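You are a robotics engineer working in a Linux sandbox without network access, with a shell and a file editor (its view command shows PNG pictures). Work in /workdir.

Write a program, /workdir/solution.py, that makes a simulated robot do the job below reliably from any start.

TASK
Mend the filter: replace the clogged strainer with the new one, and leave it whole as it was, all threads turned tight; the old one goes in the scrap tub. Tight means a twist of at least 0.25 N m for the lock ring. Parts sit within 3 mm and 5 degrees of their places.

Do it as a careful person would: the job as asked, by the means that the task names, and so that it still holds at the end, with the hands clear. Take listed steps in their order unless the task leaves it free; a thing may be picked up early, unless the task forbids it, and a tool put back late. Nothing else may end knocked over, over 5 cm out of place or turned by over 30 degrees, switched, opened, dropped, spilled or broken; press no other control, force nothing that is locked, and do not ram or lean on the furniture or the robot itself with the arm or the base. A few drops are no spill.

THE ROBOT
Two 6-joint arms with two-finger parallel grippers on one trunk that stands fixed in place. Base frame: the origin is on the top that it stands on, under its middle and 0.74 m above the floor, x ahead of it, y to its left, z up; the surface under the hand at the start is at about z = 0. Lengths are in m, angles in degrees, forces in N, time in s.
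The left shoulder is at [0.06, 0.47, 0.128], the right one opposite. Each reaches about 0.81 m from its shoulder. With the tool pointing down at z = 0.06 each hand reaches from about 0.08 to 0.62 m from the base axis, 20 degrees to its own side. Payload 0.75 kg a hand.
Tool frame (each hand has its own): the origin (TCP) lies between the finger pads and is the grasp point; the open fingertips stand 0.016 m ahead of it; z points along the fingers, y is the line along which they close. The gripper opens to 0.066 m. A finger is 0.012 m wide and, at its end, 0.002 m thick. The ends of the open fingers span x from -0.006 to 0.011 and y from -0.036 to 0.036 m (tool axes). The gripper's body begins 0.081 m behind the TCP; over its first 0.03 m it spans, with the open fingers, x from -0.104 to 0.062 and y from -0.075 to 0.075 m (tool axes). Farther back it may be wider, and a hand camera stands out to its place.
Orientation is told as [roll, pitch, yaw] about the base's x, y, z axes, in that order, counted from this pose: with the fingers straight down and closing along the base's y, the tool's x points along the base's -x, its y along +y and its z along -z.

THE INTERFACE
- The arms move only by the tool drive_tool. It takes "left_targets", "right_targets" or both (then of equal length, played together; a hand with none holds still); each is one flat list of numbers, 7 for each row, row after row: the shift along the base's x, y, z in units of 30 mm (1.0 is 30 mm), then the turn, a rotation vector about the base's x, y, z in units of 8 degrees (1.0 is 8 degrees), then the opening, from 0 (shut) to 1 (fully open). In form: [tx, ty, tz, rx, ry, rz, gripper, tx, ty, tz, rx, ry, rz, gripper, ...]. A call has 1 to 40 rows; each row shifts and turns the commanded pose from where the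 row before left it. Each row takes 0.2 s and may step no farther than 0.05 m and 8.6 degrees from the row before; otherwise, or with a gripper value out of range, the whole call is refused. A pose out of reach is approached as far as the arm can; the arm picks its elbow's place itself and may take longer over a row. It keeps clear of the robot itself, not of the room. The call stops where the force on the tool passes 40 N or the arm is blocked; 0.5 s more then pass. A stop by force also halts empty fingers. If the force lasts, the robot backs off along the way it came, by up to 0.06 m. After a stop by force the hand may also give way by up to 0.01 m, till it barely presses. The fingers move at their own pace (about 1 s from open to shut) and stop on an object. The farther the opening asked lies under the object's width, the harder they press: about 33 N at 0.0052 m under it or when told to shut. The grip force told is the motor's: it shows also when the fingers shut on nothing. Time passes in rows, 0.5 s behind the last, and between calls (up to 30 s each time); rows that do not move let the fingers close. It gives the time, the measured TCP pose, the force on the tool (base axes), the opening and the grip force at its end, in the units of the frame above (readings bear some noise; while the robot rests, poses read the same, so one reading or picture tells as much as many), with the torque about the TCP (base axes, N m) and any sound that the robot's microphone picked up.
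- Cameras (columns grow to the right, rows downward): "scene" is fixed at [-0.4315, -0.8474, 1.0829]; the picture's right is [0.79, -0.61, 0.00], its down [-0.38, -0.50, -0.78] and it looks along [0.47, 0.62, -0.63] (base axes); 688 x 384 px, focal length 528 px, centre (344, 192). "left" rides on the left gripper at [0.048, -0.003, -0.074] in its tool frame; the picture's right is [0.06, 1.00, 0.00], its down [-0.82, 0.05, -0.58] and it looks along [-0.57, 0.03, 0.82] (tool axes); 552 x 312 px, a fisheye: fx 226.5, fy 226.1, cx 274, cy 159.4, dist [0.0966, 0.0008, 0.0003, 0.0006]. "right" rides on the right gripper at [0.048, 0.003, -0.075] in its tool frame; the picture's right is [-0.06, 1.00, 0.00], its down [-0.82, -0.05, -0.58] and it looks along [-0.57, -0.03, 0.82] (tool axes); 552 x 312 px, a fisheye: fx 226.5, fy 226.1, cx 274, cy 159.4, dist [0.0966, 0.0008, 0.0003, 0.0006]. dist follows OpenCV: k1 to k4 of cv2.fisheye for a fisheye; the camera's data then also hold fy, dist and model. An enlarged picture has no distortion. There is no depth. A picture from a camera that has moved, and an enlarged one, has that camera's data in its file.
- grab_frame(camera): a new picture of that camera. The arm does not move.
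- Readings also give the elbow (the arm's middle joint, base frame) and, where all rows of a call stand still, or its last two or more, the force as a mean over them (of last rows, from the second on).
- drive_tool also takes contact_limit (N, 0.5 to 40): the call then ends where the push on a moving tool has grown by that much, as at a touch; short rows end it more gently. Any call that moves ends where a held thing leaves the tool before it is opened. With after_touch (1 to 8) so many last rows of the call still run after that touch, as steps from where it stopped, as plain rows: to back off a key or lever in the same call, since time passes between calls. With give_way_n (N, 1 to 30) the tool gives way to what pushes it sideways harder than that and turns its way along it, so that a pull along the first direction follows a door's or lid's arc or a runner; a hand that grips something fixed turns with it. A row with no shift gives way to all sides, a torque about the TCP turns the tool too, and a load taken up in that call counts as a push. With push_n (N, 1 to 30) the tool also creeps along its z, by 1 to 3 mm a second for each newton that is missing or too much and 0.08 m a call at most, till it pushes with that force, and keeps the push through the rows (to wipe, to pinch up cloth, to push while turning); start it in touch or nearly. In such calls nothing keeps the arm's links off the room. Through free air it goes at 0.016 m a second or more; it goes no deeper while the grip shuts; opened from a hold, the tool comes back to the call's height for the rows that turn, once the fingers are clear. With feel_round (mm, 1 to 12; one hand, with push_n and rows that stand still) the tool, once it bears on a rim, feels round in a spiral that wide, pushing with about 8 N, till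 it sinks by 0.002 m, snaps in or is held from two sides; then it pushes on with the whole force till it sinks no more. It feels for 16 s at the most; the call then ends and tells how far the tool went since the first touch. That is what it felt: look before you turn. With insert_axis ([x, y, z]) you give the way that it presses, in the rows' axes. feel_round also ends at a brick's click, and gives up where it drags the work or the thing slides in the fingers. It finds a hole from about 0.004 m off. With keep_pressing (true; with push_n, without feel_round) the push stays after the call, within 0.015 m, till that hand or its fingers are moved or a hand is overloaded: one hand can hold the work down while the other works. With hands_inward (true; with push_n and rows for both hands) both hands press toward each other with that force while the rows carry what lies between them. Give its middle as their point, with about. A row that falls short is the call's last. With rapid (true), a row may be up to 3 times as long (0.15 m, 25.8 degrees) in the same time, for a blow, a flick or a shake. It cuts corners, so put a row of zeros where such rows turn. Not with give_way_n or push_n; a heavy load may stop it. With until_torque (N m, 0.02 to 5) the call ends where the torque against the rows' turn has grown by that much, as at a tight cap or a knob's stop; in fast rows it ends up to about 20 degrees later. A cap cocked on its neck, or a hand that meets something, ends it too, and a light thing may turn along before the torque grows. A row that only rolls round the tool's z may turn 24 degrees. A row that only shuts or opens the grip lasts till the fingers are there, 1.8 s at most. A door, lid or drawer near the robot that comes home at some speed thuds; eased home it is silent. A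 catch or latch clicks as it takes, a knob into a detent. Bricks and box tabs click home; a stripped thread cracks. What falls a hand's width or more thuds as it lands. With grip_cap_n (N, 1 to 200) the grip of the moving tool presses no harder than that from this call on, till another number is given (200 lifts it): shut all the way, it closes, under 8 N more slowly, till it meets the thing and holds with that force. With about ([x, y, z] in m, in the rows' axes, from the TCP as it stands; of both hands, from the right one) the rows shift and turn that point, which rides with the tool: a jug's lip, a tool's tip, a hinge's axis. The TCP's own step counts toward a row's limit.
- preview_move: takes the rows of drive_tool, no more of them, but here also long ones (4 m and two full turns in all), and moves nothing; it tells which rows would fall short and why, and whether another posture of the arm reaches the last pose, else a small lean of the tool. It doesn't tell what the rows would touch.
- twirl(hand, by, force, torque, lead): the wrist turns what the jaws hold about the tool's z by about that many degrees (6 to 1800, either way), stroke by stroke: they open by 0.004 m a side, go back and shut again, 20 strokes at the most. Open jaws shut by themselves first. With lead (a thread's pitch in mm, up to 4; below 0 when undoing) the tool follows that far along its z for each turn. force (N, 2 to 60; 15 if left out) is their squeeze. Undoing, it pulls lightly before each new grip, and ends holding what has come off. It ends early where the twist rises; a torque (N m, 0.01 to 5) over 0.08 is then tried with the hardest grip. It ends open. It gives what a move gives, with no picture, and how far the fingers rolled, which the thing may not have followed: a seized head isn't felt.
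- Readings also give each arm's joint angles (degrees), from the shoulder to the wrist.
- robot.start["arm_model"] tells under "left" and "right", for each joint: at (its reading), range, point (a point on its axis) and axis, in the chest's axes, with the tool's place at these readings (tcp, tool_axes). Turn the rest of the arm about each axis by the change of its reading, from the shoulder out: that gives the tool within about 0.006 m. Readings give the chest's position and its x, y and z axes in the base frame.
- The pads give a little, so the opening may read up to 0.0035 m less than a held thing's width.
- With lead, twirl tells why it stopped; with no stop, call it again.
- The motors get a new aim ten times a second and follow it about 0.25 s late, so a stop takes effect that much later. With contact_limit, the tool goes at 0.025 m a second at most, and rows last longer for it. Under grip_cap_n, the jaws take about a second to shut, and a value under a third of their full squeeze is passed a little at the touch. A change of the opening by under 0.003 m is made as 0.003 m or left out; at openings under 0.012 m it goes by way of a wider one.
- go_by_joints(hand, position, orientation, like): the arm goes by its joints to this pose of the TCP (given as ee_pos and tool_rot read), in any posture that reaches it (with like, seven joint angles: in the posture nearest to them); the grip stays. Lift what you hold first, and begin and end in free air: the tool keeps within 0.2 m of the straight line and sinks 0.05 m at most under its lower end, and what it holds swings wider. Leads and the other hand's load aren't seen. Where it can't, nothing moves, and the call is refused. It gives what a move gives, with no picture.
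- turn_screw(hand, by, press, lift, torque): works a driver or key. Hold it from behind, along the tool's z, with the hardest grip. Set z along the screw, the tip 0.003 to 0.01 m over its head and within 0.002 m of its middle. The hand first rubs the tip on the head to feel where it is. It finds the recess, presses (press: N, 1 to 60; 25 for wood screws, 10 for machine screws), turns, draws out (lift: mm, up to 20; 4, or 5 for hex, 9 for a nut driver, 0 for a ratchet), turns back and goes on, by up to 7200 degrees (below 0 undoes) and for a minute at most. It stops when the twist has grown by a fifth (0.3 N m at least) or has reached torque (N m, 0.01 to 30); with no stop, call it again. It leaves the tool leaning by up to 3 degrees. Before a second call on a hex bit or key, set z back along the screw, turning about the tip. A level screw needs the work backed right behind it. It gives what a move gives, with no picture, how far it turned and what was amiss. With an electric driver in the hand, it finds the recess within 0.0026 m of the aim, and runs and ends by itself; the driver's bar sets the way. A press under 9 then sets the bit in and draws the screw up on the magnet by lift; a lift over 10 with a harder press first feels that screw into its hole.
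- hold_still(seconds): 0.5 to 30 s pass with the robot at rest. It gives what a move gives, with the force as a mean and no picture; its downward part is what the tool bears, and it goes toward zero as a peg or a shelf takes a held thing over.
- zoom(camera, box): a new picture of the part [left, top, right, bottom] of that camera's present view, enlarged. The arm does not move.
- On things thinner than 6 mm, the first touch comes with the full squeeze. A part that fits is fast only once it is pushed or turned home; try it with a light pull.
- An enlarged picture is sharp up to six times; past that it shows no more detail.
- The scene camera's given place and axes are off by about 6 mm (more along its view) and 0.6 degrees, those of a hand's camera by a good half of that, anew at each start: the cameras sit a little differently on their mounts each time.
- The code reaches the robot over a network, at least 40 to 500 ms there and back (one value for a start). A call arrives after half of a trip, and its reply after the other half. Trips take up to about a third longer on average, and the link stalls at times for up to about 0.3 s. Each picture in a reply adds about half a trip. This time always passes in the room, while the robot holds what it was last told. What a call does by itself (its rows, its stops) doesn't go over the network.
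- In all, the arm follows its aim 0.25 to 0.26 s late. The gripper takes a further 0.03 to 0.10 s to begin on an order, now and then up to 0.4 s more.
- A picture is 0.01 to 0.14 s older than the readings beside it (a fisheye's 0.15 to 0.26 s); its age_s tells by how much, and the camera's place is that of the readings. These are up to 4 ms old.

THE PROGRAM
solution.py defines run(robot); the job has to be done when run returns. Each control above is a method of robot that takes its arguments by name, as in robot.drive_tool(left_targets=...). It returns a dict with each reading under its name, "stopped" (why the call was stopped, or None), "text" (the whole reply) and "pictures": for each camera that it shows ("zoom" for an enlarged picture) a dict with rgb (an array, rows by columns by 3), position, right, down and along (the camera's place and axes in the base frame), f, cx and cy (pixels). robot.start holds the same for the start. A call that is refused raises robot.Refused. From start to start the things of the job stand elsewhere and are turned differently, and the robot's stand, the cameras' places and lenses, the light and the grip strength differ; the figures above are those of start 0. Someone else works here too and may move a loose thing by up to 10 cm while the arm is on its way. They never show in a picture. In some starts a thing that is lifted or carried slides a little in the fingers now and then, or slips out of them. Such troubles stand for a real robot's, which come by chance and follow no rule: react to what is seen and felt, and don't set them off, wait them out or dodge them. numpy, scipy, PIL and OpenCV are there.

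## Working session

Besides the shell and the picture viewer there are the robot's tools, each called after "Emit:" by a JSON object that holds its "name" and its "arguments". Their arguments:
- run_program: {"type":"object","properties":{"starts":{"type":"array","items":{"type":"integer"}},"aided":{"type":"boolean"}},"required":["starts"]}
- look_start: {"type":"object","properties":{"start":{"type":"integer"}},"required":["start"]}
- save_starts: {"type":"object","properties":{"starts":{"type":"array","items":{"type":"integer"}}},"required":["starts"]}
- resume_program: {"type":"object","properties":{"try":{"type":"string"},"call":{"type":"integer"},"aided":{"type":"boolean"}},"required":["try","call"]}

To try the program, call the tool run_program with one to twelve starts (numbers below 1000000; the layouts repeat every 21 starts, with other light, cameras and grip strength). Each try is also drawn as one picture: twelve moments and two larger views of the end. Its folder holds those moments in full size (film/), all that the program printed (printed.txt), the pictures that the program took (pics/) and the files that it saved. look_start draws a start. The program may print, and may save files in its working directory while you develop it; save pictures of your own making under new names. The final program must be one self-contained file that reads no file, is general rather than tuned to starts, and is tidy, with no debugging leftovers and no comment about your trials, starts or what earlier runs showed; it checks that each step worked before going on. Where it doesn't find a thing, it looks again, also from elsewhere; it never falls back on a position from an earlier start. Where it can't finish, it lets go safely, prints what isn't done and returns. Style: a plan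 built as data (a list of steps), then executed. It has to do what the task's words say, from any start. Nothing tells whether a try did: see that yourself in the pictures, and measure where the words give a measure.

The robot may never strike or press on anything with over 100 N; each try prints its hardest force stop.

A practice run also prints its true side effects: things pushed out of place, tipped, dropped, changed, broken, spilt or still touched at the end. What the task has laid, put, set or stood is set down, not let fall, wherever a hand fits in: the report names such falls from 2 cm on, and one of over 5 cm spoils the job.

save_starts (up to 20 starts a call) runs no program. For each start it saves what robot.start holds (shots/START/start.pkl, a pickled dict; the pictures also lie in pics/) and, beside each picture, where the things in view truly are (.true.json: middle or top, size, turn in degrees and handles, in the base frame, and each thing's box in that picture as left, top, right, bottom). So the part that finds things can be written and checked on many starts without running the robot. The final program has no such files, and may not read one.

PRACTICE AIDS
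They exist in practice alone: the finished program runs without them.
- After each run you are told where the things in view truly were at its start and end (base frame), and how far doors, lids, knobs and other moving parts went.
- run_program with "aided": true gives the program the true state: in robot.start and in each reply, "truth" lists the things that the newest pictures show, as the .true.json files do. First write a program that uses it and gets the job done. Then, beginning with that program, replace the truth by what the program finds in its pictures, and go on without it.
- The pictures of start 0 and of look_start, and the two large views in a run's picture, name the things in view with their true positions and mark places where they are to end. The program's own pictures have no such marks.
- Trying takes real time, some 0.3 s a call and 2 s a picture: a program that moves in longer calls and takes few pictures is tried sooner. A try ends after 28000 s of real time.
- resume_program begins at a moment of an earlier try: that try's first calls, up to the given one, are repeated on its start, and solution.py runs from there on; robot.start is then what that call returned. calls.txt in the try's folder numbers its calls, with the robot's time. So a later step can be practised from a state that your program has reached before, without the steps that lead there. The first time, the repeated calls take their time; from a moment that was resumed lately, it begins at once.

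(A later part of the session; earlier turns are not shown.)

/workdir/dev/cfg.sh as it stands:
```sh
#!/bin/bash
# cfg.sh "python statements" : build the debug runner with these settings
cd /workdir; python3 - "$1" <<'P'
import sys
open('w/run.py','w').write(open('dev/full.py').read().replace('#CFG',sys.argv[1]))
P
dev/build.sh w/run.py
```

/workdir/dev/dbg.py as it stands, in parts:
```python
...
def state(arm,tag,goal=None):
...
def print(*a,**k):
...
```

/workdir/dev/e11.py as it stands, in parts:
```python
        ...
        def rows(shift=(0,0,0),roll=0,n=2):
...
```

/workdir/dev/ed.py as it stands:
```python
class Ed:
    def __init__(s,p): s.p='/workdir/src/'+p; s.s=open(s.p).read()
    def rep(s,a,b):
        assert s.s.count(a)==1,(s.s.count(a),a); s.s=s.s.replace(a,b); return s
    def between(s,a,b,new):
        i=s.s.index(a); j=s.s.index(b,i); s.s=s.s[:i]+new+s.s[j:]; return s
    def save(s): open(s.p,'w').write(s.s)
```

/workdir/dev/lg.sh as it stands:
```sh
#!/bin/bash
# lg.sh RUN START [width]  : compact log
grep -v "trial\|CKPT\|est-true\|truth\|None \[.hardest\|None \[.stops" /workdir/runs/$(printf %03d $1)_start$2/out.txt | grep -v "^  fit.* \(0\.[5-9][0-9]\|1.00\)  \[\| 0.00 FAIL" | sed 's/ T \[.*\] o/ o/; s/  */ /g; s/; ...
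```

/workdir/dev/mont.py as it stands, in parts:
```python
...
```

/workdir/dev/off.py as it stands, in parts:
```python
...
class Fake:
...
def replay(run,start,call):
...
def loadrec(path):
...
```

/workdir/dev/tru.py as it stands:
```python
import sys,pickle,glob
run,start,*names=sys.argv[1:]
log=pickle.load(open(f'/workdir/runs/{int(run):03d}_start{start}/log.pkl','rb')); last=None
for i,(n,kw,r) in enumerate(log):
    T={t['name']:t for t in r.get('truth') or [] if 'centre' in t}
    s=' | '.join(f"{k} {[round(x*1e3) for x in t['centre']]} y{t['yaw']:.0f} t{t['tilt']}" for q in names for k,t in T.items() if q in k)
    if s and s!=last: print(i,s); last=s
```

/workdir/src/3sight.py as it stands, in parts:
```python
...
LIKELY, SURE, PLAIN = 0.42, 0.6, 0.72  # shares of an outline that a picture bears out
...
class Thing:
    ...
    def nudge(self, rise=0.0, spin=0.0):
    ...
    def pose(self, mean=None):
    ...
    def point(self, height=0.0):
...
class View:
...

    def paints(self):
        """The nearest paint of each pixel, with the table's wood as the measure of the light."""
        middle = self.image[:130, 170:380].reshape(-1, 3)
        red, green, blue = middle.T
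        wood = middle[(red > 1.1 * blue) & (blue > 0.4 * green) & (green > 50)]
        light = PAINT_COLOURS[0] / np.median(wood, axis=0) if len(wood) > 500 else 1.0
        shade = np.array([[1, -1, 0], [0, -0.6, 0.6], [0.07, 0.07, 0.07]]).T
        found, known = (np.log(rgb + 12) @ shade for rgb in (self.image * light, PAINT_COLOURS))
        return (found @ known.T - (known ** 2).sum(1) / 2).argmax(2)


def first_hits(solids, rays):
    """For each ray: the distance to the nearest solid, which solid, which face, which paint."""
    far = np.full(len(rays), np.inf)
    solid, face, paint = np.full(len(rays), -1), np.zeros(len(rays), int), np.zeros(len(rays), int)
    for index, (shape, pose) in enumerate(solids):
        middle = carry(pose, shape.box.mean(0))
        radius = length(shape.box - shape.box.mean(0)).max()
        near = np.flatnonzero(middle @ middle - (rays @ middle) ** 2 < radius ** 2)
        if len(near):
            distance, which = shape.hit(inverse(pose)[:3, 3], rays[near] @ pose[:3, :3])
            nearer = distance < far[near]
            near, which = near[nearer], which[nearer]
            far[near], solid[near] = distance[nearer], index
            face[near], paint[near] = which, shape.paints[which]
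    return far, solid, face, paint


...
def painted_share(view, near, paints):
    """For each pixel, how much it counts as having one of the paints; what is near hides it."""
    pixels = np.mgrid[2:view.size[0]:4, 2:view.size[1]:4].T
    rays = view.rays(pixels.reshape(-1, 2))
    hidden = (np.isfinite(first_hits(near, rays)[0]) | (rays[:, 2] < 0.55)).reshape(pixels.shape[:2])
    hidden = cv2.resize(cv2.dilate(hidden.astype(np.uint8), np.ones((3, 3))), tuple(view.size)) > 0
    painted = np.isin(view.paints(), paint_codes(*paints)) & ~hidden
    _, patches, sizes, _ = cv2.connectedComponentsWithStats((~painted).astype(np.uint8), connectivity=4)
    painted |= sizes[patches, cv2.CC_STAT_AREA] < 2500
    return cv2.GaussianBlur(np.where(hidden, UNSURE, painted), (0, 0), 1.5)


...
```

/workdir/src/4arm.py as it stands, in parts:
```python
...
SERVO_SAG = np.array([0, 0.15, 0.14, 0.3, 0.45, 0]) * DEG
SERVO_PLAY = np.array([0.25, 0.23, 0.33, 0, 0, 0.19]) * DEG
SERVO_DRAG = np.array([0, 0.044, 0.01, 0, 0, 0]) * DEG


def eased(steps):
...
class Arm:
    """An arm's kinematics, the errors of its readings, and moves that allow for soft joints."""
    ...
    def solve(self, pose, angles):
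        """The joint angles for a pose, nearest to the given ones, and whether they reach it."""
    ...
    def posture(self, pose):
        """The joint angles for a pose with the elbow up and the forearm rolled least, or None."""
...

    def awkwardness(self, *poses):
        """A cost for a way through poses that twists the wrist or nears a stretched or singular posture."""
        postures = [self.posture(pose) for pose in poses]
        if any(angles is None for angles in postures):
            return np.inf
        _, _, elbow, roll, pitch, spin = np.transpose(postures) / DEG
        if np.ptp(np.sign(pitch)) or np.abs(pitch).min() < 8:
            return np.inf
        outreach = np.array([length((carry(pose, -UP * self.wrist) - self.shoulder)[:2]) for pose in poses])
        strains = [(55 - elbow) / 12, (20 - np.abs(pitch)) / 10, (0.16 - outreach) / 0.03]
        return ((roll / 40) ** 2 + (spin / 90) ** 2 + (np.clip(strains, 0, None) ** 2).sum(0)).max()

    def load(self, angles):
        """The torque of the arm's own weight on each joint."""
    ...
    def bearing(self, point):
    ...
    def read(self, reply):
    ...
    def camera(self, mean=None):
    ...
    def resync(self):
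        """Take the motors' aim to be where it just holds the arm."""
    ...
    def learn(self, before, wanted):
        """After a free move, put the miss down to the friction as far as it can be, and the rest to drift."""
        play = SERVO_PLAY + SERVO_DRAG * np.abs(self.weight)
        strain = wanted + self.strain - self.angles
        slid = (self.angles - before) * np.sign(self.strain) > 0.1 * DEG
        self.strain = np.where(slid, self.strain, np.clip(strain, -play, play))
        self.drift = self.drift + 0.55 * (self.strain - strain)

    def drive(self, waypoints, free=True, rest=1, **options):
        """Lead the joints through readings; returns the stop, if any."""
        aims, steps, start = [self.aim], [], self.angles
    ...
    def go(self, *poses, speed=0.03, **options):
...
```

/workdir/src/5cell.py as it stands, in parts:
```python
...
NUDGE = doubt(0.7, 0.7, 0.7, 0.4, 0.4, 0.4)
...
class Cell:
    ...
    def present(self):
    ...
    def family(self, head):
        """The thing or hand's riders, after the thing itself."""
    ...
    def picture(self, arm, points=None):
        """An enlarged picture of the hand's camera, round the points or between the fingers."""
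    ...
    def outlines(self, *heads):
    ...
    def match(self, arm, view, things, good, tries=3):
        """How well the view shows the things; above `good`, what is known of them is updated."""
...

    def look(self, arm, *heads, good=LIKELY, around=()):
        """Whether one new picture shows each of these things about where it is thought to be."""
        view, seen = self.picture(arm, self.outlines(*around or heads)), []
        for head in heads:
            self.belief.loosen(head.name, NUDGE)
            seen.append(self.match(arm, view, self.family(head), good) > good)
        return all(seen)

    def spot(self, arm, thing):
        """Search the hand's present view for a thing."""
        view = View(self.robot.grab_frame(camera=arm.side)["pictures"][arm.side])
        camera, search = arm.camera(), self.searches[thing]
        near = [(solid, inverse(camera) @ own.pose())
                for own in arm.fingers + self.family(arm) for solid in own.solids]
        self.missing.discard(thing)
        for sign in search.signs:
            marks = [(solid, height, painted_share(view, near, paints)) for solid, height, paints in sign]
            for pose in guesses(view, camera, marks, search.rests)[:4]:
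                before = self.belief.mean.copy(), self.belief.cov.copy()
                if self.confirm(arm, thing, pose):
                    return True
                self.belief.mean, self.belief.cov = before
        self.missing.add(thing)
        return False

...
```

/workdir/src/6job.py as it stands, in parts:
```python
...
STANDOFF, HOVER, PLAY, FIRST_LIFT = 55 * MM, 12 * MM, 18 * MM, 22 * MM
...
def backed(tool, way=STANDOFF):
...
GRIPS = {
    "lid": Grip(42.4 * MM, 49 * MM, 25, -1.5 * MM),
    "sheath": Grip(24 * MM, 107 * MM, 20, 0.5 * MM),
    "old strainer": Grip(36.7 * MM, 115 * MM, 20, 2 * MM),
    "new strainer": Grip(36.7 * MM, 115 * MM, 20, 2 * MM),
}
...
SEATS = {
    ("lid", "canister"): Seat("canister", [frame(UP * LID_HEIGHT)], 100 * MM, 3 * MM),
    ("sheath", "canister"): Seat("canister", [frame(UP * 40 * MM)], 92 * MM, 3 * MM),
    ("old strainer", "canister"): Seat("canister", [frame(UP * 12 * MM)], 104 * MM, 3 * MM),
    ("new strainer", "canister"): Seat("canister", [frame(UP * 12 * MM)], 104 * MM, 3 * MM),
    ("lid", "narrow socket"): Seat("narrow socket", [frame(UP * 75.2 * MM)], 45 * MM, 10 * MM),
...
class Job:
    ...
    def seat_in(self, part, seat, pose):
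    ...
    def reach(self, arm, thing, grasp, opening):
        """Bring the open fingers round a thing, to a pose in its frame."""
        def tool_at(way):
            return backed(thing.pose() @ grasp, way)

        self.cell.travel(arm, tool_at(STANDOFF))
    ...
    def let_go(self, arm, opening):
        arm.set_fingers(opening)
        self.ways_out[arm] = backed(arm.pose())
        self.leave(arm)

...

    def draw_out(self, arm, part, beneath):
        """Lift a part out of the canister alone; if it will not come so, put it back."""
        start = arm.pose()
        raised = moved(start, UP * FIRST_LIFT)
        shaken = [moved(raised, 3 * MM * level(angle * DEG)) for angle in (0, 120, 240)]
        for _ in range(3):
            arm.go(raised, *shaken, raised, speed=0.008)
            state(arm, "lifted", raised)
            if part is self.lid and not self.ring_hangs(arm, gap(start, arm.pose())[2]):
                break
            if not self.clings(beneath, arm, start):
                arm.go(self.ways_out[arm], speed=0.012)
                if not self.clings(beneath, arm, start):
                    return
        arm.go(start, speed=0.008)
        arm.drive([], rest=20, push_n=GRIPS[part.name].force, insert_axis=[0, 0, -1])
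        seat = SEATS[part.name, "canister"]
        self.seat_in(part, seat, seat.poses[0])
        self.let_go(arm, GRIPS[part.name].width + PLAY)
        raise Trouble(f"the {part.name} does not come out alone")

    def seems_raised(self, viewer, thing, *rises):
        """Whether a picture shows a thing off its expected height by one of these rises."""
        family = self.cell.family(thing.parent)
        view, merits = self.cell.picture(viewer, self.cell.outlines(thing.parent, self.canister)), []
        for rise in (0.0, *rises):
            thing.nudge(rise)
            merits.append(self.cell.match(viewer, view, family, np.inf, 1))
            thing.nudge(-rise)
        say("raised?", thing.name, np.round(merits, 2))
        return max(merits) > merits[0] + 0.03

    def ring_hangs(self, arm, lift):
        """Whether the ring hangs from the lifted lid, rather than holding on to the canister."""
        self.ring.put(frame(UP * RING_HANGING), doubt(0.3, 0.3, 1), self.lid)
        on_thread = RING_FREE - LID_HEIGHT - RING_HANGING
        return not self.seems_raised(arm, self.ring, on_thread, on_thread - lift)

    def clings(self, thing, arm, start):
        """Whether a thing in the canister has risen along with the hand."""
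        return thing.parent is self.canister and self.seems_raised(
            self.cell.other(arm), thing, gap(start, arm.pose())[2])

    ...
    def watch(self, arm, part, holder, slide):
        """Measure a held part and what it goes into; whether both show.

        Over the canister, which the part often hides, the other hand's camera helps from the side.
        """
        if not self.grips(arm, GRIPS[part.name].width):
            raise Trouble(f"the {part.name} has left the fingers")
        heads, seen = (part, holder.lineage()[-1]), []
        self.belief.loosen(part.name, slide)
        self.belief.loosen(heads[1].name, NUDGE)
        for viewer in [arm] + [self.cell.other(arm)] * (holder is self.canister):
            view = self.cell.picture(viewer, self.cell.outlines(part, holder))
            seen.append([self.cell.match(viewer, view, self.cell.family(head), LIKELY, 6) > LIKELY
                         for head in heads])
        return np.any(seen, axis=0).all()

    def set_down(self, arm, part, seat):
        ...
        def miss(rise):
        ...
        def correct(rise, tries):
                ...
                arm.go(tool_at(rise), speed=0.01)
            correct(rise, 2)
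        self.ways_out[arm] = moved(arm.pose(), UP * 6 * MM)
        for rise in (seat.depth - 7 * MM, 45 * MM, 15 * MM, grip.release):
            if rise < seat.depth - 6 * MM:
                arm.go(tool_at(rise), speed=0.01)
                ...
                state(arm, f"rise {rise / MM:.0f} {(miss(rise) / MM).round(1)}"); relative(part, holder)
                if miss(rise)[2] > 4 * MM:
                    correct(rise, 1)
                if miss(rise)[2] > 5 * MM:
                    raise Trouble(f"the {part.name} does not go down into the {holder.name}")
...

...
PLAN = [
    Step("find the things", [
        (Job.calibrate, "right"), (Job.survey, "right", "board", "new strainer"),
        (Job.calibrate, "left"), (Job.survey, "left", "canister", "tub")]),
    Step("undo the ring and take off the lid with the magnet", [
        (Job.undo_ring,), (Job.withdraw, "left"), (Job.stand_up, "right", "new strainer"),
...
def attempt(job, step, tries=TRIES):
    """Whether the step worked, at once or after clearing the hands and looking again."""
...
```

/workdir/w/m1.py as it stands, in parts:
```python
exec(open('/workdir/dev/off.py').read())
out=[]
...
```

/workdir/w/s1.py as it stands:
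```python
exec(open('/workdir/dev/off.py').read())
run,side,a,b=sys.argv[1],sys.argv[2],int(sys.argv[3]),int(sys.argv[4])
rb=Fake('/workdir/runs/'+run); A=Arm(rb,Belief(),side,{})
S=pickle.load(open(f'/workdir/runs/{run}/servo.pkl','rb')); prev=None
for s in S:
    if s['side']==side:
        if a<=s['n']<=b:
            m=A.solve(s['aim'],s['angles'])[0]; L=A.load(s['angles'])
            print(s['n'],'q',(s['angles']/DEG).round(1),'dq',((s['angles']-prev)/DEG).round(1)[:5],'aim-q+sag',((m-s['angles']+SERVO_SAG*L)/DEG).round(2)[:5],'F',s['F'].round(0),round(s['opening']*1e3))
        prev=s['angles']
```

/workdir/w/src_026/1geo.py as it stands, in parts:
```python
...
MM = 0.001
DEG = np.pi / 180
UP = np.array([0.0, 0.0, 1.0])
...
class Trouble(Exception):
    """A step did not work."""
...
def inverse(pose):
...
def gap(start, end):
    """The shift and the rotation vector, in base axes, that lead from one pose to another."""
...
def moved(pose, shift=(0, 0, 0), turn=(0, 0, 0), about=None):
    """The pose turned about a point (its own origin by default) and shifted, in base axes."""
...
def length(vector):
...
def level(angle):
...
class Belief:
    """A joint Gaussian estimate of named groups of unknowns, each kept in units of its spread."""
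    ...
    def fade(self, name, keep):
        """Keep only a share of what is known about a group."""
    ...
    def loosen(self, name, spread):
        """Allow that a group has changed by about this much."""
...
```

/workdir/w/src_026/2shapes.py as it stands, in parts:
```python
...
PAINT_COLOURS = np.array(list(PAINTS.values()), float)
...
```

```bash
cd /workdir/dev; python3 - <<'P'
from ed import Ed
e=Ed('3sight.py')
e.between('    def paints(self):','def first_hits','''    def grid(self):
        """The rays of every fourth pixel, row by row, and the number of rows."""
        pixels = np.mgrid[2:self.size[0]:4, 2:self.size[1]:4].T
        return self.rays(pixels.reshape(-1, 2)), len(pixels)

    def misfits(self, light=1.0):
        """How unlike each pixel is to each paint; the hue counts far more than the brightness."""
        shade = np.array([[1, -1, 0], [0, -0.6, 0.6], [0.07, 0.07, 0.07]]).T
        found, known = (np.log(rgb + 12) @ shade for rgb in (self.image * light, PAINT_COLOURS))
        return length(found[:, :, None] - known)

    def paints(self):
        """The nearest paint of each pixel, with the table's wood as the measure of the light."""
        middle = self.image[:130, 170:380].reshape(-1, 3)
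        red, green, blue = middle.T
        wood = middle[(red > 1.1 * blue) & (blue > 0.4 * green) & (green > 50)]
        return self.misfits(PAINT_COLOURS[0] / np.median(wood, axis=0) if len(wood) > 500 else 1.0).argmin(2)


''')
e.rep('''    pixels = np.mgrid[2:view.size[0]:4, 2:view.size[1]:4].T
    rays = view.rays(pixels.reshape(-1, 2))
    hidden = (np.isfinite(first_hits(near, rays)[0]) | (rays[:, 2] < 0.55)).reshape(pixels.shape[:2])
''','''    rays, rows = view.grid()
    hidden = (np.isfinite(first_hits(near, rays)[0]) | (rays[:, 2] < 0.55)).reshape(rows, -1)
''')
e.save()
e=Ed('5cell.py')
e.rep('''    def spot(self, arm, thing):''','''    def seems_raised(self, arm, thing, *rises):
        """Whether the colours in a new picture fit a thing better at one of these rises than as expected."""
        view = self.picture(arm, self.outlines(thing.parent))
        self.match(arm, view, [thing.parent], LIKELY)
        paintings = []
        for rise in (0.0, *rises):
            thing.nudge(rise)
            shown = [other for other in self.present() + arm.fingers if other not in self.unseen]
            paintings.append(first_hits(as_seen(arm.camera(), shown), view.grid()[0])[3])
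            thing.nudge(-rise)
        telling = np.ptp(paintings, axis=0) > 0
        misfits = view.misfits()[2::4, 2::4].reshape(len(telling), -1)
        totals = [misfits[telling, painting[telling]].sum() for painting in paintings]
        say("raised?", thing.name, np.round(np.array(totals) / max(1, telling.sum()), 2), telling.sum())
        return telling.sum() > 60 and np.argmin(totals) > 0

    def spot(self, arm, thing):''')
e.rep('''        near = [(solid, inverse(camera) @ own.pose())
                for own in arm.fingers + self.family(arm) for solid in own.solids]
''','''        near = as_seen(camera, arm.fingers + self.family(arm))
''')
e.save()
e=Ed('3sight.py')
e.rep('''def first_hits(solids, rays):''','''def as_seen(camera, things):
    return [(solid, inverse(camera) @ thing.pose()) for thing in things for solid in thing.solids]


def first_hits(solids, rays):''')
e.save()
e=Ed('6job.py')
e.between('    def seems_raised(self','    def ring_hangs','')
e.rep('not self.seems_raised(arm','not self.cell.seems_raised(arm').rep('and self.seems_raised(','and self.cell.seems_raised(')
e.save()
P
cd ..; cat > w/r1.py <<'E'
exec(open('/workdir/dev/off.py').read())
import re,builtins
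def say(*a):
    if a[0]=='raised?': builtins.print('   ',*a,'| was',was.pop(0) if was else '')
run,start=int(sys.argv[1]),sys.argv[2]; text=open(f'/workdir/runs/{run:03d}_start{start}/out.txt').read()
for step in map(int,sys.argv[3:]):
    m=re.search(f'== {step} .* call (\\d+)',text); call=int(m.group(1)); was=[l[-12:] for l in text[m.end():].split('\n==')[0].split('\n') if l.startswith('raised?')]
    J,i=replay(run,start,call); builtins.print(run,start,'step',step)
    def stop(*a): raise EOFError('end')
    J.set_down=stop; J.recover=stop
    if step==2:
        _s=J.cell.seems_raised; n=[0]
        def s(*a):
            _s(*a); n[0]+=1; return (start=='25' and n[0]<4) or (start=='3' and n[0]==1)
        J.cell.seems_raised=s
    try: attempt(J,PLAN[step])
    except EOFError as e: builtins.print('   ',e)
E
(python3 w/r1.py 32 25 2; python3 w/r1.py 32 29 2 1; python3 w/r1.py 28 1 2) > w/o1.txt 2>&1 & (python3 w/r1.py 28 3 2;python3 w/r1.py 32 27 2 1;  python3 w/r1.py 28 2 2) > w/o2.txt 2>&1; wait; cat w/o1.txt w/o2.txt | cut -c1-150
```

```text
32 25 step 2
    raised? old strainer [0.56 0.24] 481 | was  [0.61 0.65]
    raised? old strainer [0.56 0.26] 518 | was  [0.57 0.64]
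    raised? old strainer [0.56 0.25] 579 | was  [0.59 0.71]
Trying to take out the sheath: the sheath does not come out alone
    end
32 29 step 2
    raised? old strainer [0.24 0.55] 512 | was  [0.59 0.56]
    raised? old strainer [0.29 0.54] 1075 | was  [0.68 0.57]
    end
32 29 step 1
    raised? ring [0.38 0.62 0.58] 2417 | was 7 0.55 0.46]
    raised? sheath [0. 0.] 0 | was  [0.66 0.66]
    raised? sheath [0.24 0.29] 915 | was  [0.61 0.46]
    end
28 1 step 2
    raised? old strainer [0.23 0.57] 524 | was  [0.63 0.66]
    raised? old strainer [0.25 0.57] 1080 | was  [0.61 0.64]
    end
28 3 step 2
    raised? old strainer [0.23 0.52] 428 | was  [0.57 0.61]
    raised? old strainer [0.23 0.57] 377 | was  [0.59 0.62]
    raised? old strainer [0.24 0.53] 1172 | was  [0.61 0.57]
    end
32 27 step 2
    raised? old strainer [0.18 0.6 ] 456 | was  [0.64 0.66]
    raised? old strainer [0.2  0.61] 1078 | was  [0.63 0.64]
    end
32 27 step 1
    raised? ring [0.28 0.54 0.59] 2043 | was 3 0.48 0.47]
    raised? sheath [1.46 1.38] 2 | was  [0.73 0.73]
    raised? sheath [0.17 0.27] 895 | was  [0.72 0.62]
    end
28 2 step 2
    raised? old strainer [0.22 0.58] 429 | was  [0.63 0.65]
    raised? old strainer [0.26 0.53] 1129 | was  [0.63 0.63]
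    end
```

```bash
cd /workdir/dev; python3 - <<'P'
from ed import Ed
e=Ed('5cell.py')
e.rep("return telling.sum() > 60 and np.argmin(totals) > 0","return telling.sum() > 60 and min(totals) < 0.85 * totals[0]")
e.save()
e=Ed('6job.py')
e.between('    def draw_out(self','    def ring_hangs','''    def draw_out(self, arm, part, beneath):
        """Lift a part out of the canister alone, rubbing off what clings to it; failing that, put it back."""
        start = arm.pose()
        raised = moved(start, UP * FIRST_LIFT)
        rubbing = [moved(raised, 4 * MM * level(turn * 120 * DEG), UP * (-1) ** turn * 10 * DEG, part.point())
                   for turn in range(6)]
        for way in [[]] + [rubbing] * 5:
            arm.go(*way, raised, speed=0.008, free=False)
            state(arm, "lifted", raised)
            if part is self.lid and not self.ring_hangs(arm, gap(start, arm.pose())[2]):
                break
            if not self.clings(beneath, arm, start):
                arm.go(self.ways_out[arm], speed=0.012)
                if not self.clings(beneath, arm, start):
                    return
        arm.go(start, moved(start, -UP * 15 * MM), start, speed=0.008, free=False)
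        seat = SEATS[part.name, "canister"]
        self.seat_in(part, seat, seat.poses[0])
        self.let_go(arm, GRIPS[part.name].width + PLAY)
        raise Trouble(f"the {part.name} does not come out alone")

''')
e.save()
P
cd ..; dev/cfg.sh 'RESUME=(32,161,25);STOP=3;TRIES=2'
```

```text
(no output)
```

Emit:
{"name": "resume_program", "arguments": {"try": "032_start25", "call": 161, "aided": true}}

```text
start 25: the program ran to its end; ended at 336 s after 41 calls; force stops 0; side effects: none; picture: runs/033_start25/film.png
truly, at the start (base frame, m): filter canister middle [0.222, 0.054, 0.058], turned -91.0 degrees; strainer middle [0.176, -0.25, 0.069], turned -149.0 degrees; filter lid middle [0.222, 0.054, 0.136], turned -91.0 degrees; lock ring middle [0.222, 0.054, 0.112], turned -91.0 degrees; red magnet middle [0.222, 0.054, 0.111], turned -91.0 degrees; scrap tub top [0.217, 0.269, 0.004], turned -105.0 degrees; leaflet middle [0.469, 0.374, 0.133], turned -97.0 degrees; service board middle [0.238, -0.234, 0.027], turned -96.0 degrees; scrap tub middle [0.217, 0.269, 0.025], turned -105.0 degrees
truly, at the end (base frame, m): filter canister middle [0.219, 0.054, 0.058], turned -90.0 degrees; strainer middle [0.176, -0.25, 0.069], turned -149.0 degrees; magnet sheath middle [0.304, -0.181, 0.064], turned -110.0 degrees; filter lid middle [0.291, -0.299, 0.094], turned -126.0 degrees; lock ring middle [0.291, -0.299, 0.071], turned -78.0 degrees; red magnet middle [0.291, -0.299, 0.07], turned -126.0 degrees; clogged strainer middle [0.218, 0.055, 0.072], turned -89.0 degrees; scrap tub top [0.217, 0.269, 0.004], turned -105.0 degrees; service board middle [0.238, -0.234, 0.027], turned -96.0 degrees; scrap tub middle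 [0.217, 0.269, 0.025], turned -105.0 degrees; leaflet middle [0.469, 0.374, 0.133], turned -97.0 degrees
DONE
```

```bash
cd /workdir; dev/lg.sh 33 25;  python3 dev/tru.py 33 25 'clogged strainer' 'magnet sheath' 2>/dev/null | head -12
```

```text
== 2 take out the sheath call 161
[173] reached right p [218.6 56. 154.6] miss [ 0.6 0.2 -0.5] [-0.2 -0.1 -0. ] F [-0.1 -3.8 0.1] o 41.4
[175] lifted right p [217.6 56. 172.5] miss [-0.9 -0.1 -4.2] [-0.2 0.2 0. ] F [-0.4 0.3 -3.3] o 23.3
raised? old strainer [0.55 0.24] 486
[182] lifted right p [217.2 56. 176.2] miss [-1.3 -0.1 -0.4] [ 0. -0. -0.] F [-1.7 -4.7 -1.1] o 23.3
raised? old strainer [0.2 0.62] 589
raised? old strainer [0.22 0.62] 1086
[190] hover [ 0.3 1.7 13.6] right p [ 306.3 -177.4 188.1] F [1.7 4. 1.4] o 22.9
[193] hover [0.2 0.5 0.4] right p [ 305.6 -178.7 174.9] F [1.6 1.7 0.1] o 22.9
[195] rise 38 [ 0.3 -0.2 0.1] right p [ 305.6 -179.3 161.5] F [1. 0.2 1.2] o 22.9
[197] rise 15 [-0.2 -0.9 0.5] right p [ 305.9 -179.1 138.9] F [0.3 0. 2. ] o 22.9
[199] rise 0 [-0.5 0.1 0.6] right p [ 305.4 -178.4 124.6] F [0.4 0.9 4.6] o 22.9
[199] release [-0.5 0.1 1.1] right p [ 305.4 -178.4 124.6] F [0.4 0.9 4.6] o 22.9
!! 202 DONE
4 clogged strainer [219, 53, 72] y-90 t0 | magnet sheath [219, 54, 95] y-90 t0
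14 clogged strainer [219, 54, 86] y-90 t2 | magnet sheath [218, 54, 113] y-90 t0
16 clogged strainer [219, 54, 86] y-90 t2 | magnet sheath [218, 54, 114] y-90 t0
17 clogged strainer [218, 54, 72] y-90 t0 | magnet sheath [215, 51, 116] y-81 t0
19 clogged strainer [218, 55, 72] y-89 t0 | magnet sheath [216, 53, 116] y-97 t0
21 clogged strainer [218, 55, 72] y-89 t0 | magnet sheath [218, 54, 116] y-90 t0
23 clogged strainer [218, 55, 72] y-89 t0 | magnet sheath [218, 54, 117] y-90 t0
24 clogged strainer [218, 55, 72] y-89 t0 | magnet sheath [217, 54, 198] y-89 t1
26 clogged strainer [218, 55, 72] y-89 t0 | magnet sheath [218, 55, 198] y-90 t0
28 clogged strainer [218, 55, 72] y-89 t0 | magnet sheath [305, -179, 128] y-111 t0
29 magnet sheath [305, -180, 128] y-111 t0
30 magnet sheath [306, -181, 115] y-111 t0
```

```bash
cd /workdir/dev; python3 - <<'P'
from ed import Ed
e=Ed('4arm.py')
e.rep('''    def awkwardness(self, *poses):''','''    def eased_into_reach(self, pose):
        """The pose, with the fingers leaning outwards as far as it takes to bring it well within reach."""
        axis = level(self.bearing(pose[:3, 3]) - 90 * DEG)
        options = [moved(pose, turn=axis * lean * DEG) for lean in range(0, 26, 5)]
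        return next((option for option in options if self.posture(moved(option, UP * 8 * MM)) is not None), pose)

    def awkwardness(self, *poses):''')
e.rep('''        self.drift = self.drift + 0.55 * (self.strain - strain)
''','''        self.drift = self.drift + 0.55 * (self.strain - strain)
        if np.abs(self.drift).max() > MOST_DRIFT:
            self.resync()
''')
e.rep('''SERVO_DRAG = np.array([0, 0.044, 0.01, 0, 0, 0]) * DEG
''','''SERVO_DRAG = np.array([0, 0.044, 0.01, 0, 0, 0]) * DEG
MOST_DRIFT = 2.5 * DEG
''')
e.save()
e=Ed('5cell.py')
e.rep('''    def look(self, arm, *heads''','''    def unsettle(self, head):
        """Allow that a thing has been nudged, and that the loose parts in it have shifted."""
        self.belief.loosen(head.name, NUDGE)
        for rider in self.family(head)[1:]:
            if rider in self.searches:
                self.belief.fade(rider.name, 0.8)

    def look(self, arm, *heads''')
e.rep('''            self.belief.loosen(head.name, NUDGE)
            seen''','''            self.unsettle(head)
            seen''')
e.save()
e=Ed('6job.py')
e.rep("self.belief.loosen(heads[1].name, NUDGE)","self.cell.unsettle(heads[1])")
e.rep("4 * MM * level(turn","3 * MM * level(turn")
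e.rep("            return backed(thing.pose() @ grasp, way)\n","            tool = backed(thing.pose() @ grasp, way)\n            return arm.eased_into_reach(tool) if way else tool\n")
e.rep("self.ways_out[arm] = backed(arm.pose())","self.ways_out[arm] = arm.eased_into_reach(backed(arm.pose()))")
e.rep('''                if miss(rise)[2] > 4 * MM:
                    correct(rise, 1)
''','''                if length(miss(rise)[:2]) > 2.5 * MM or miss(rise)[2] > 4 * MM:
                    correct(rise, 2)
''')
e.save()
P
cd ..; cat > w/q1.py <<'E'
exec(open('/workdir/dev/off.py').read())
for r in sys.argv[1:]:
    rb=Fake('/workdir/runs/'+r); S=pickle.load(open(f'/workdir/runs/{r}/servo.pkl','rb'))
    for side in('left','right'):
        A=Arm(rb,Belief(),side,{})
        a=np.array([(A.solve(s['aim'],s['angles'])[0]-s['angles']+SERVO_SAG*A.load(s['angles']))/DEG for s in S if s['side']==side and s['n']>3])
        print(r,side,'mean',a.mean(0).round(2),'95%',np.percentile(abs(a),95,axis=0).round(1))
E
python3 w/q1.py 032_start27 032_start28 032_start29 028_start2; python3 - <<'E'
import json,glob,numpy as np
for s in range(20):
    f=glob.glob(f'/workdir/shots/{s}/pics/*scene*.true.json')
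    if not f: continue
    T=json.load(open(f[0])); T=T if isinstance(T,list) else T.get('things',T)
    for t in T:
        if t['name']=='filter canister': c=np.array(t['centre']); print(s,c[:2],round(np.hypot(c[0]-.06,c[1]-.47),3),round(np.hypot(c[0]-.06,c[1]+.47),3),t['yaw'],end=' | ')
E
```

```text
032_start27 left mean [ 0.05  0.02  0.57  0.01 -0.47 -0.12] 95% [0.5 1.1 1.8 0.4 1.8 0.9]
032_start27 right mean [-0.11  0.22  0.04  0.15  0.16 -0.12] 95% [0.8 1.2 1.2 0.6 0.7 1. ]
032_start28 left mean [ 0.09  0.02 -0.29  0.08  0.4   0.03] 95% [0.4 0.9 1.5 0.4 1.4 0.7]
032_start28 right mean [-0.07  0.23 -0.02  0.02  0.3  -0.07] 95% [ 0.7  2.   5.4  0.9 23.6  1.6]
032_start29 left mean [ 0.06  0.07  0.27  0.03 -0.26 -0.01] 95% [0.6 1.2 1.7 0.4 1.7 1.2]
032_start29 right mean [-0.03  0.03  0.14 -0.11  0.12  0.13] 95% [0.6 1.  0.9 0.8 0.7 1.1]
028_start2 left mean [ 0.07 -0.01 -0.14  0.02  0.22 -0.14] 95% [0.5 1.  0.8 0.5 1.  1.3]
028_start2 right mean [-0.09  0.23  0.06  0.1   0.02 -0.1 ] 95% [0.5 1.  0.9 0.8 0.6 0.8]
0 [0.129 0.023] 0.452 0.498 -78.0 | 1 [0.254 0.066] 0.448 0.57 -108.0 | 2 [0.291 0.056] 0.474 0.574 -81.0 | 3 [0.257 0.055] 0.459 0.561 -93.0 | 4 [0.222 0.054] 0.446 0.548 -91.0 | 5 [0.281 0.09 ] 0.44 0.602 -99.0 | 6 [0.199 0.03 ] 0.461 0.519 -88.0 | 7 [ 0.304 -0.009] 0.538 0.522 -79.0 | 8 [0.28 0.07] 0.457 0.583 -95.0 | 9 [0.273 0.076] 0.448 0.586 -94.0 | 10 [ 0.212 -0.009] 0.503 0.485 -109.0 | 11 [0.185 0.019] 0.468 0.505 -100.0 | 12 [0.186 0.079] 0.411 0.563 -86.0 | 13 [0.139 0.024] 0.453 0.5 -102.0 | 14 [0.317 0.078] 0.469 0.605 -76.0 | 15 [0.27  0.091] 0.433 0.599 -91.0 | 16 [0.223 0.004] 0.494 0.501 -92.0 | 17 [0.234 0.041] 0.463 0.54 -96.0 | 18 [0.245 0.008] 0.498 0.513 -73.0 | 19 [0.199 0.066] 0.427 0.554 -80.0 | 
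```

```bash
cd /workdir; python3 w/s1.py 032_start28 right 355 415 | sed 's/  */ /g'; grep "#" runs/032_start28/out.txt | head -5 | cut -c1-200
```

```text
355 q [62.8 14.9 84.7 -3.4 54.9 2.9] dq [-0. -0.1 0.5 0.1 -0.9] aim-q+sag [0.17 0.84 0.26 0.4 0.41] F [1. 2. 7.] 42
356 q [62.9 15. 84.4 -3.4 55.3 2.4] dq [ 0.1 0.1 -0.3 0.1 0.5] aim-q+sag [ 0.1 0.94 -0.46 0.46 0.48] F [-2. -4. 0.] 42
357 q [62.8 15. 84.3 -3.1 55.4 2.2] dq [-0.1 0. -0.1 0.3 0.1] aim-q+sag [ 0.15 0.92 -0.37 0.18 0.42] F [0. 1. 0.] 60
358 q [62.9 9.2 83.2 -2.9 62.5 2. ] dq [ 0. -5.8 -1.1 0.2 7.1] aim-q+sag [ 0.14 -0.14 -0.91 0.17 0.33] F [-0. -0. -2.] 60
361 q [ 63.5 3.6 103.7 -2.9 16.9 2.5] dq [ 0.6 -5.6 20.5 -0.1 -45.7] aim-q+sag [ 0.1 -0.19 0.36 1.62 -0.26] F [ 1. 4. -0.] 60
362 q [ 63.7 -0.3 119.3 0.7 -18.5 -0.7] dq [ 0.2 -4. 15.6 3.6 -35.3] aim-q+sag [ -0.13 3.69 -15.26 -1.99 35.16] F [ 3. 3. -1.] 60
364 q [ 64.3 20.1 140.8 1.4 -65.2 -1.3] dq [ 0.6 20.4 21.4 0.7 -46.7] aim-q+sag [0.17 0.6 0.2 0.24 0.27] F [-0. 1. 1.] 60
365 q [ 64.3 20.1 140.8 1.4 -65.2 -1.3] dq [ 0. 0. 0. -0. -0.] aim-q+sag [0.17 0.59 0.15 0.24 0.32] F [0. 1. 2.] 66
367 q [ 64.2 22.8 134.2 1.5 -61.5 -0.9] dq [-0.1 2.7 -6.7 0.1 3.7] aim-q+sag [-0.56 0.88 -0.52 -0.59 0.33] F [-1. -3. 1.] 66
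369 q [ 64. 22.9 134.1 0.3 -61.3 -0.1] dq [-0.3 0.1 -0.1 -1.2 0.3] aim-q+sag [-0.37 0.87 -0.45 0.04 0.21] F [-2. -2. 1.] 66
370 q [ 63.7 25.7 128.9 0.2 -59. -0.1] dq [-0.2 2.8 -5.2 -0. 2.2] aim-q+sag [-0.29 0.79 -0.76 -0.04 0.73] F [-2. -3. 1.] 66
372 q [ 63.6 25.9 128.6 -0.1 -58.9 -0.3] dq [-0.1 0.2 -0.3 -0.4 0.2] aim-q+sag [-0.21 0.59 -0.59 0.18 0.82] F [-2. -2. 1.] 66
373 q [ 63.6 25.4 128.5 -0.2 -58.2 -0.7] dq [ 0.1 -0.5 -0.1 -0. 0.7] aim-q+sag [ 0.32 -0.14 -0.53 0.32 0.32] F [ 0. -1. -2.] 66
374 q [ 63.7 25.7 128.5 0.4 -58. -0.5] dq [0.1 0.3 0. 0.5 0.2] aim-q+sag [ 0.31 0.8 0.23 -0.07 -0.11] F [ 1. -0. 2.] 66
375 q [ 63.8 25.8 128.6 0.5 -58.5 -0.2] dq [ 0.2 0.2 0.1 0.2 -0.5] aim-q+sag [ 0.16 0.64 0.18 -0.22 0.41] F [1. 0. 2.] 56
379 q [ 63.9 25.9 128.6 0.7 -58.6 -0.3] dq [ 0.1 0.1 0. 0.2 -0.2] aim-q+sag [ 0.1 0.57 0.18 -0.41 0.57] F [ 1. -0. 2.] 56
380 q [ 63.9 25.9 128.5 0.2 -58.4 -0.1] dq [-0. 0. -0. -0.5 0.2] aim-q+sag [0.15 0.57 0.19 0.11 0.36] F [0. 0. 1.] 66
381 q [ 64.3 19.9 141.1 1.3 -65.1 -1.1] dq [ 0.4 -6.1 12.5 1.1 -6.7] aim-q+sag [ 0.34 -0.01 -0.04 0.09 0.03] F [ 2. 2. -2.] 66
383 q [ 56.6 -10.2 128.7 0.4 -18.2 -16. ] dq [ -7.7 -30. -12.3 -0.9 46.9] aim-q+sag [-0.51 -0.54 -0.2 -0.17 0.29] F [ 0. -1. -2.] 66
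384 q [ 50.4 -14. 121. -0.7 15.6 -27.1] dq [-6.2 -3.8 -7.7 -1. 33.8] aim-q+sag [ 5.66 3.24 7.54 0.87 -33.53] F [-1. 0. -3.] 66
386 q [ 35.4 -22.1 98.5 -2.8 104.5 -54.5] dq [-15. -8.1 -22.6 -2.2 88.9] aim-q+sag [-0.31 -0.51 -0.04 -0.12 0.04] F [ 0. 1. -2.] 66
391 q [ 51.2 -1.8 80.1 -4.7 117.6 -4.8] dq [ 15.8 20.3 -18.4 -1.8 13. ] aim-q+sag [ 0.11 0.49 -0.34 0.24 0.09] F [-2. -3. -3.] 66
394 q [ 35.3 -22.5 98.6 -2.9 104.8 -54.4] dq [-15.9 -20.7 18.5 1.8 -12.8] aim-q+sag [-0.25 -0.21 0.75 0.08 -0.34] F [1. 2. 2.] 66
396 q [ 50.3 -13.7 120.2 -1. 16.5 -26.6] dq [ 15. 8.8 21.6 1.9 -88.3] aim-q+sag [ 0.36 0.25 0.77 0.03 -0.2 ] F [0. 0. 2.] 66
397 q [ 56.1 -10.8 128.7 -0.8 -17.4 -14.8] dq [ 5.8 2.9 8.5 0.3 -33.9] aim-q+sag [-5.48 -2.58 -7.76 -0.23 33.75] F [-0. 1. 2.] 66
399 q [ 64.7 20.4 140.9 0.9 -65.8 -0.2] dq [ 8.6 31.2 12.2 1.6 -48.4] aim-q+sag [-0.09 -0.06 0.28 -0.22 0.9 ] F [-1. -0. 2.] 66
400 q [ 64.7 20.4 140.9 0.7 -65.8 -0.2] dq [-0.1 0. 0. -0.2 -0. ] aim-q+sag [-0.03 -0.1 0.27 -0.04 0.94] F [-0. 1. 1.] 66
402 q [ 64. 22.8 134. 0.3 -61.5 -0.2] dq [-0.7 2.3 -6.9 -0.4 4.3] aim-q+sag [-0.37 0.36 -0.09 -0.08 0.4 ] F [-2. -3. 2.] 66
404 q [ 63.9 22.8 134.1 0.5 -61.4 -0.4] dq [-0. 0. 0.1 0.2 0.1] aim-q+sag [-0.36 0.42 0.61 -0.27 0.32] F [1. 1. 1.] 66
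405 q [ 63.9 22.9 134.1 0.1 -61.5 -0.3] dq [-0. 0.1 0.1 -0.4 -0.1] aim-q+sag [-0.32 0.44 0.53 -0.02 0.47] F [-0. 2. 1.] 66
406 q [ 63.9 25.3 128.8 0.3 -58.2 -0.3] dq [-0. 2.4 -5.4 0.2 3.3] aim-q+sag [-0.49 0.73 -0.21 -0.29 0.03] F [-1. -2. 1.] 66
408 q [ 63.7 25.4 128.6 0.2 -58.1 -0.3] dq [-0.1 0.1 -0.1 -0.2 0.1] aim-q+sag [-0.47 0.87 -0.16 -0.31 -0.21] F [-2. -2. 1.] 66
409 q [ 63.8 25.5 128.6 0.2 -58.4 -0.3] dq [ 0. 0.2 -0. 0. -0.2] aim-q+sag [-0.48 0.7 -0.12 -0.33 0.02] F [-2. -3. 3.] 56
413 q [ 63.8 25.6 128.5 0.4 -58.5 -0.4] dq [ 0. 0.1 -0.1 0.2 -0.1] aim-q+sag [-0.52 0.6 -0.03 -0.49 0.13] F [-2. -3. 2.] 56
414 q [ 63.7 25.8 128.4 -0.1 -58.6 -0.3] dq [-0.1 0.2 -0.1 -0.5 -0.1] aim-q+sag [-0.39 0.42 0.05 0.01 0.24] F [-2. -2. 2.] 66
415 q [ 64.4 20.5 141. 0.3 -65.8 -0.3] dq [ 0.7 -5.3 12.6 0.5 -7.2] aim-q+sag [ 0.28 -0.4 0.42 0.09 0.09] F [ 1. 3. -2.] 66
```

```bash
cd /workdir
dev/cfg.sh ''
```

```text
(no output)
```

Emit:
{"name": "run_program", "arguments": {"starts": [49,30,31,34,35,57], "aided": true}}

```text
start 49: the program ran to its end; ended at 819 s after 479 calls; force stops 0; side effects: none; picture: runs/034_start49/film.png
truly, at the start (base frame, m): filter canister middle [0.304, -0.009, 0.058], turned -79.0 degrees; strainer middle [0.179, -0.322, 0.069], turned -34.0 degrees; filter lid middle [0.304, -0.009, 0.136], turned -79.0 degrees; lock ring middle [0.304, -0.009, 0.112], turned -79.0 degrees; red magnet middle [0.304, -0.009, 0.111], turned -79.0 degrees; scrap tub top [0.214, 0.261, 0.004], turned -83.0 degrees; scrap tub middle [0.214, 0.261, 0.025], turned -83.0 degrees; leaflet middle [0.449, 0.373, 0.133], turned -103.0 degrees; service board middle [0.263, -0.277, 0.027], turned -86.0 degrees
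truly, at the end (base frame, m): filter canister middle [0.303, -0.012, 0.058], turned -77.0 degrees; strainer middle [0.304, -0.011, 0.072], turned -65.0 degrees; filter lid middle [0.303, -0.012, 0.136], turned -75.0 degrees; lock ring middle [0.303, -0.012, 0.112], turned -104.0 degrees; red magnet middle [0.303, -0.012, 0.111], turned -75.0 degrees; clogged strainer middle [0.218, 0.269, 0.023], turned -173.0 degrees; scrap tub top [0.214, 0.261, 0.004], turned -83.0 degrees; scrap tub middle [0.214, 0.261, 0.025], turned -83.0 degrees; service board middle [0.264, -0.277, 0.027], turned -86.0 degrees; leaflet middle [0.449, 0.373, 0.133], turned -103.0 degrees
DONE

start 30: the program ran to its end; ended at 806 s after 501 calls; force stops 0; side effects: none; picture: runs/034_start30/film.png
truly, at the start (base frame, m): filter canister middle [0.273, 0.076, 0.058], turned -94.0 degrees; strainer middle [0.307, -0.178, 0.069], turned -13.0 degrees; filter lid middle [0.273, 0.076, 0.136], turned -94.0 degrees; lock ring middle [0.273, 0.076, 0.112], turned -94.0 degrees; red magnet middle [0.273, 0.076, 0.111], turned -94.0 degrees; scrap tub top [0.263, 0.296, 0.004], turned -85.0 degrees; service board middle [0.294, -0.219, 0.027], turned -114.0 degrees; scrap tub middle [0.263, 0.296, 0.025], turned -85.0 degrees; leaflet middle [0.491, 0.416, 0.133], turned -93.0 degrees
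truly, at the end (base frame, m): filter canister middle [0.263, 0.082, 0.058], turned -92.0 degrees; strainer middle [0.263, 0.081, 0.072], turned 18.0 degrees; filter lid middle [0.262, 0.082, 0.136], turned -92.0 degrees; lock ring middle [0.263, 0.082, 0.112], turned -51.0 degrees; red magnet middle [0.262, 0.082, 0.111], turned -92.0 degrees; clogged strainer middle [0.266, 0.302, 0.023], turned -176.0 degrees; scrap tub top [0.263, 0.296, 0.004], turned -85.0 degrees; scrap tub middle [0.263, 0.296, 0.025], turned -85.0 degrees; service board middle [0.294, -0.218, 0.027], turned -113.0 degrees; leaflet middle [0.491, 0.416, 0.133], turned -93.0 degrees
DONE

start 31: the program ran to its end; ended at 970 s after 493 calls; force stops 0; side effects: none; picture: runs/034_start31/film.png
truly, at the start (base frame, m): filter canister middle [0.212, -0.009, 0.058], turned -109.0 degrees; strainer middle [0.094, -0.252, 0.069], turned -154.0 degrees; filter lid middle [0.212, -0.009, 0.136], turned -109.0 degrees; lock ring middle [0.212, -0.009, 0.112], turned -109.0 degrees; red magnet middle [0.212, -0.009, 0.111], turned -109.0 degrees; scrap tub top [0.118, 0.206, 0.004], turned -88.0 degrees; leaflet middle [0.351, 0.317, 0.133], turned -87.0 degrees; scrap tub middle [0.118, 0.206, 0.025], turned -88.0 degrees; service board middle [0.16, -0.257, 0.027], turned -99.0 degrees
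truly, at the end (base frame, m): filter canister middle [0.211, -0.003, 0.058], turned -106.0 degrees; filter lid middle [0.211, -0.002, 0.136], turned -118.0 degrees; lock ring middle [0.211, -0.003, 0.112], turned -79.0 degrees; red magnet middle [0.211, -0.002, 0.111], turned -118.0 degrees; clogged strainer middle [0.123, 0.216, 0.023], turned -178.0 degrees; scrap tub top [0.118, 0.206, 0.004], turned -88.0 degrees; leaflet middle [0.351, 0.317, 0.133], turned -87.0 degrees; service board middle [0.16, -0.257, 0.027], turned -98.0 degrees; scrap tub middle [0.118, 0.206, 0.025], turned -88.0 degrees
DONE

start 34: the program ran to its end; ended at 794 s after 510 calls; force stops 0; side effects: none; picture: runs/034_start34/film.png
truly, at the start (base frame, m): filter canister middle [0.139, 0.024, 0.058], turned -102.0 degrees; strainer middle [0.113, -0.302, 0.069], turned -94.0 degrees; filter lid middle [0.139, 0.024, 0.136], turned -102.0 degrees; lock ring middle [0.139, 0.024, 0.112], turned -102.0 degrees; red magnet middle [0.139, 0.024, 0.111], turned -102.0 degrees; scrap tub top [0.114, 0.243, 0.004], turned -97.0 degrees; leaflet middle [0.393, 0.355, 0.133], turned -89.0 degrees; scrap tub middle [0.114, 0.243, 0.025], turned -97.0 degrees; plug middle [0.542, -0.71, 0.134], turned -90.0 degrees; service board middle [0.159, -0.253, 0.027], turned -81.0 degrees
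truly, at the end (base frame, m): filter canister middle [0.133, 0.024, 0.058], turned -103.0 degrees; filter lid middle [0.133, 0.025, 0.136], turned -99.0 degrees; lock ring middle [0.133, 0.024, 0.112], turned -16.0 degrees; red magnet middle [0.133, 0.025, 0.111], turned -99.0 degrees; clogged strainer middle [0.103, 0.251, 0.022], turned -5.0 degrees; scrap tub top [0.114, 0.243, 0.004], turned -97.0 degrees; leaflet middle [0.393, 0.355, 0.133], turned -89.0 degrees; scrap tub middle [0.114, 0.243, 0.025], turned -97.0 degrees; service board middle [0.16, -0.253, 0.027], turned -81.0 degrees
DONE

start 35: the program ran to its end; ended at 842 s after 487 calls; force stops 0; side effects: none; picture: runs/034_start35/film.png
truly, at the start (base frame, m): filter canister middle [0.317, 0.078, 0.058], turned -76.0 degrees; strainer middle [0.172, -0.122, 0.069], turned -165.0 degrees; filter lid middle [0.317, 0.078, 0.136], turned -76.0 degrees; lock ring middle [0.317, 0.078, 0.112], turned -76.0 degrees; red magnet middle [0.317, 0.078, 0.111], turned -76.0 degrees; scrap tub top [0.214, 0.304, 0.004], turned -72.0 degrees; scrap tub middle [0.214, 0.304, 0.025], turned -72.0 degrees; service board middle [0.25, -0.2, 0.027], turned -92.0 degrees; leaflet middle [0.479, 0.426, 0.133], turned -108.0 degrees
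truly, at the end (base frame, m): filter canister middle [0.309, 0.074, 0.058], turned -75.0 degrees; strainer middle [0.309, 0.074, 0.072], turned -179.0 degrees; filter lid middle [0.309, 0.074, 0.136], turned -86.0 degrees; lock ring middle [0.309, 0.074, 0.112], turned -61.0 degrees; red magnet middle [0.309, 0.074, 0.111], turned -86.0 degrees; clogged strainer middle [0.211, 0.312, 0.023], turned -162.0 degrees; scrap tub top [0.214, 0.304, 0.004], turned -72.0 degrees; scrap tub middle [0.214, 0.304, 0.025], turned -72.0 degrees; service board middle [0.25, -0.2, 0.027], turned -92.0 degrees; leaflet middle [0.479, 0.426, 0.133], turned -108.0 degrees
DONE

start 57: the program ran to its end; ended at 882 s after 497 calls; force stops 0; side effects: none; picture: runs/034_start57/film.png
truly, at the start (base frame, m): filter canister middle [0.27, 0.091, 0.058], turned -91.0 degrees; strainer middle [0.122, -0.258, 0.019], turned 99.0 degrees; filter lid middle [0.27, 0.091, 0.136], turned -91.0 degrees; lock ring middle [0.27, 0.091, 0.112], turned -91.0 degrees; red magnet middle [0.27, 0.091, 0.111], turned -91.0 degrees; scrap tub top [0.274, 0.298, 0.004], turned -96.0 degrees; leaflet middle [0.552, 0.379, 0.133], turned -106.0 degrees; scrap tub middle [0.274, 0.298, 0.025], turned -96.0 degrees; service board middle [0.309, -0.222, 0.027], turned -84.0 degrees
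truly, at the end (base frame, m): filter canister middle [0.266, 0.092, 0.058], turned -90.0 degrees; strainer middle [0.266, 0.093, 0.072], turned 94.0 degrees; filter lid middle [0.266, 0.093, 0.136], turned -89.0 degrees; lock ring middle [0.266, 0.092, 0.112], turned -108.0 degrees; red magnet middle [0.266, 0.093, 0.111], turned -89.0 degrees; clogged strainer middle [0.273, 0.291, 0.023], turned -6.0 degrees; scrap tub top [0.274, 0.298, 0.004], turned -96.0 degrees; scrap tub middle [0.274, 0.298, 0.025], turned -96.0 degrees; service board middle [0.31, -0.222, 0.027], turned -84.0 degrees; leaflet middle [0.552, 0.379, 0.133], turned -106.0 degrees
DONE
```

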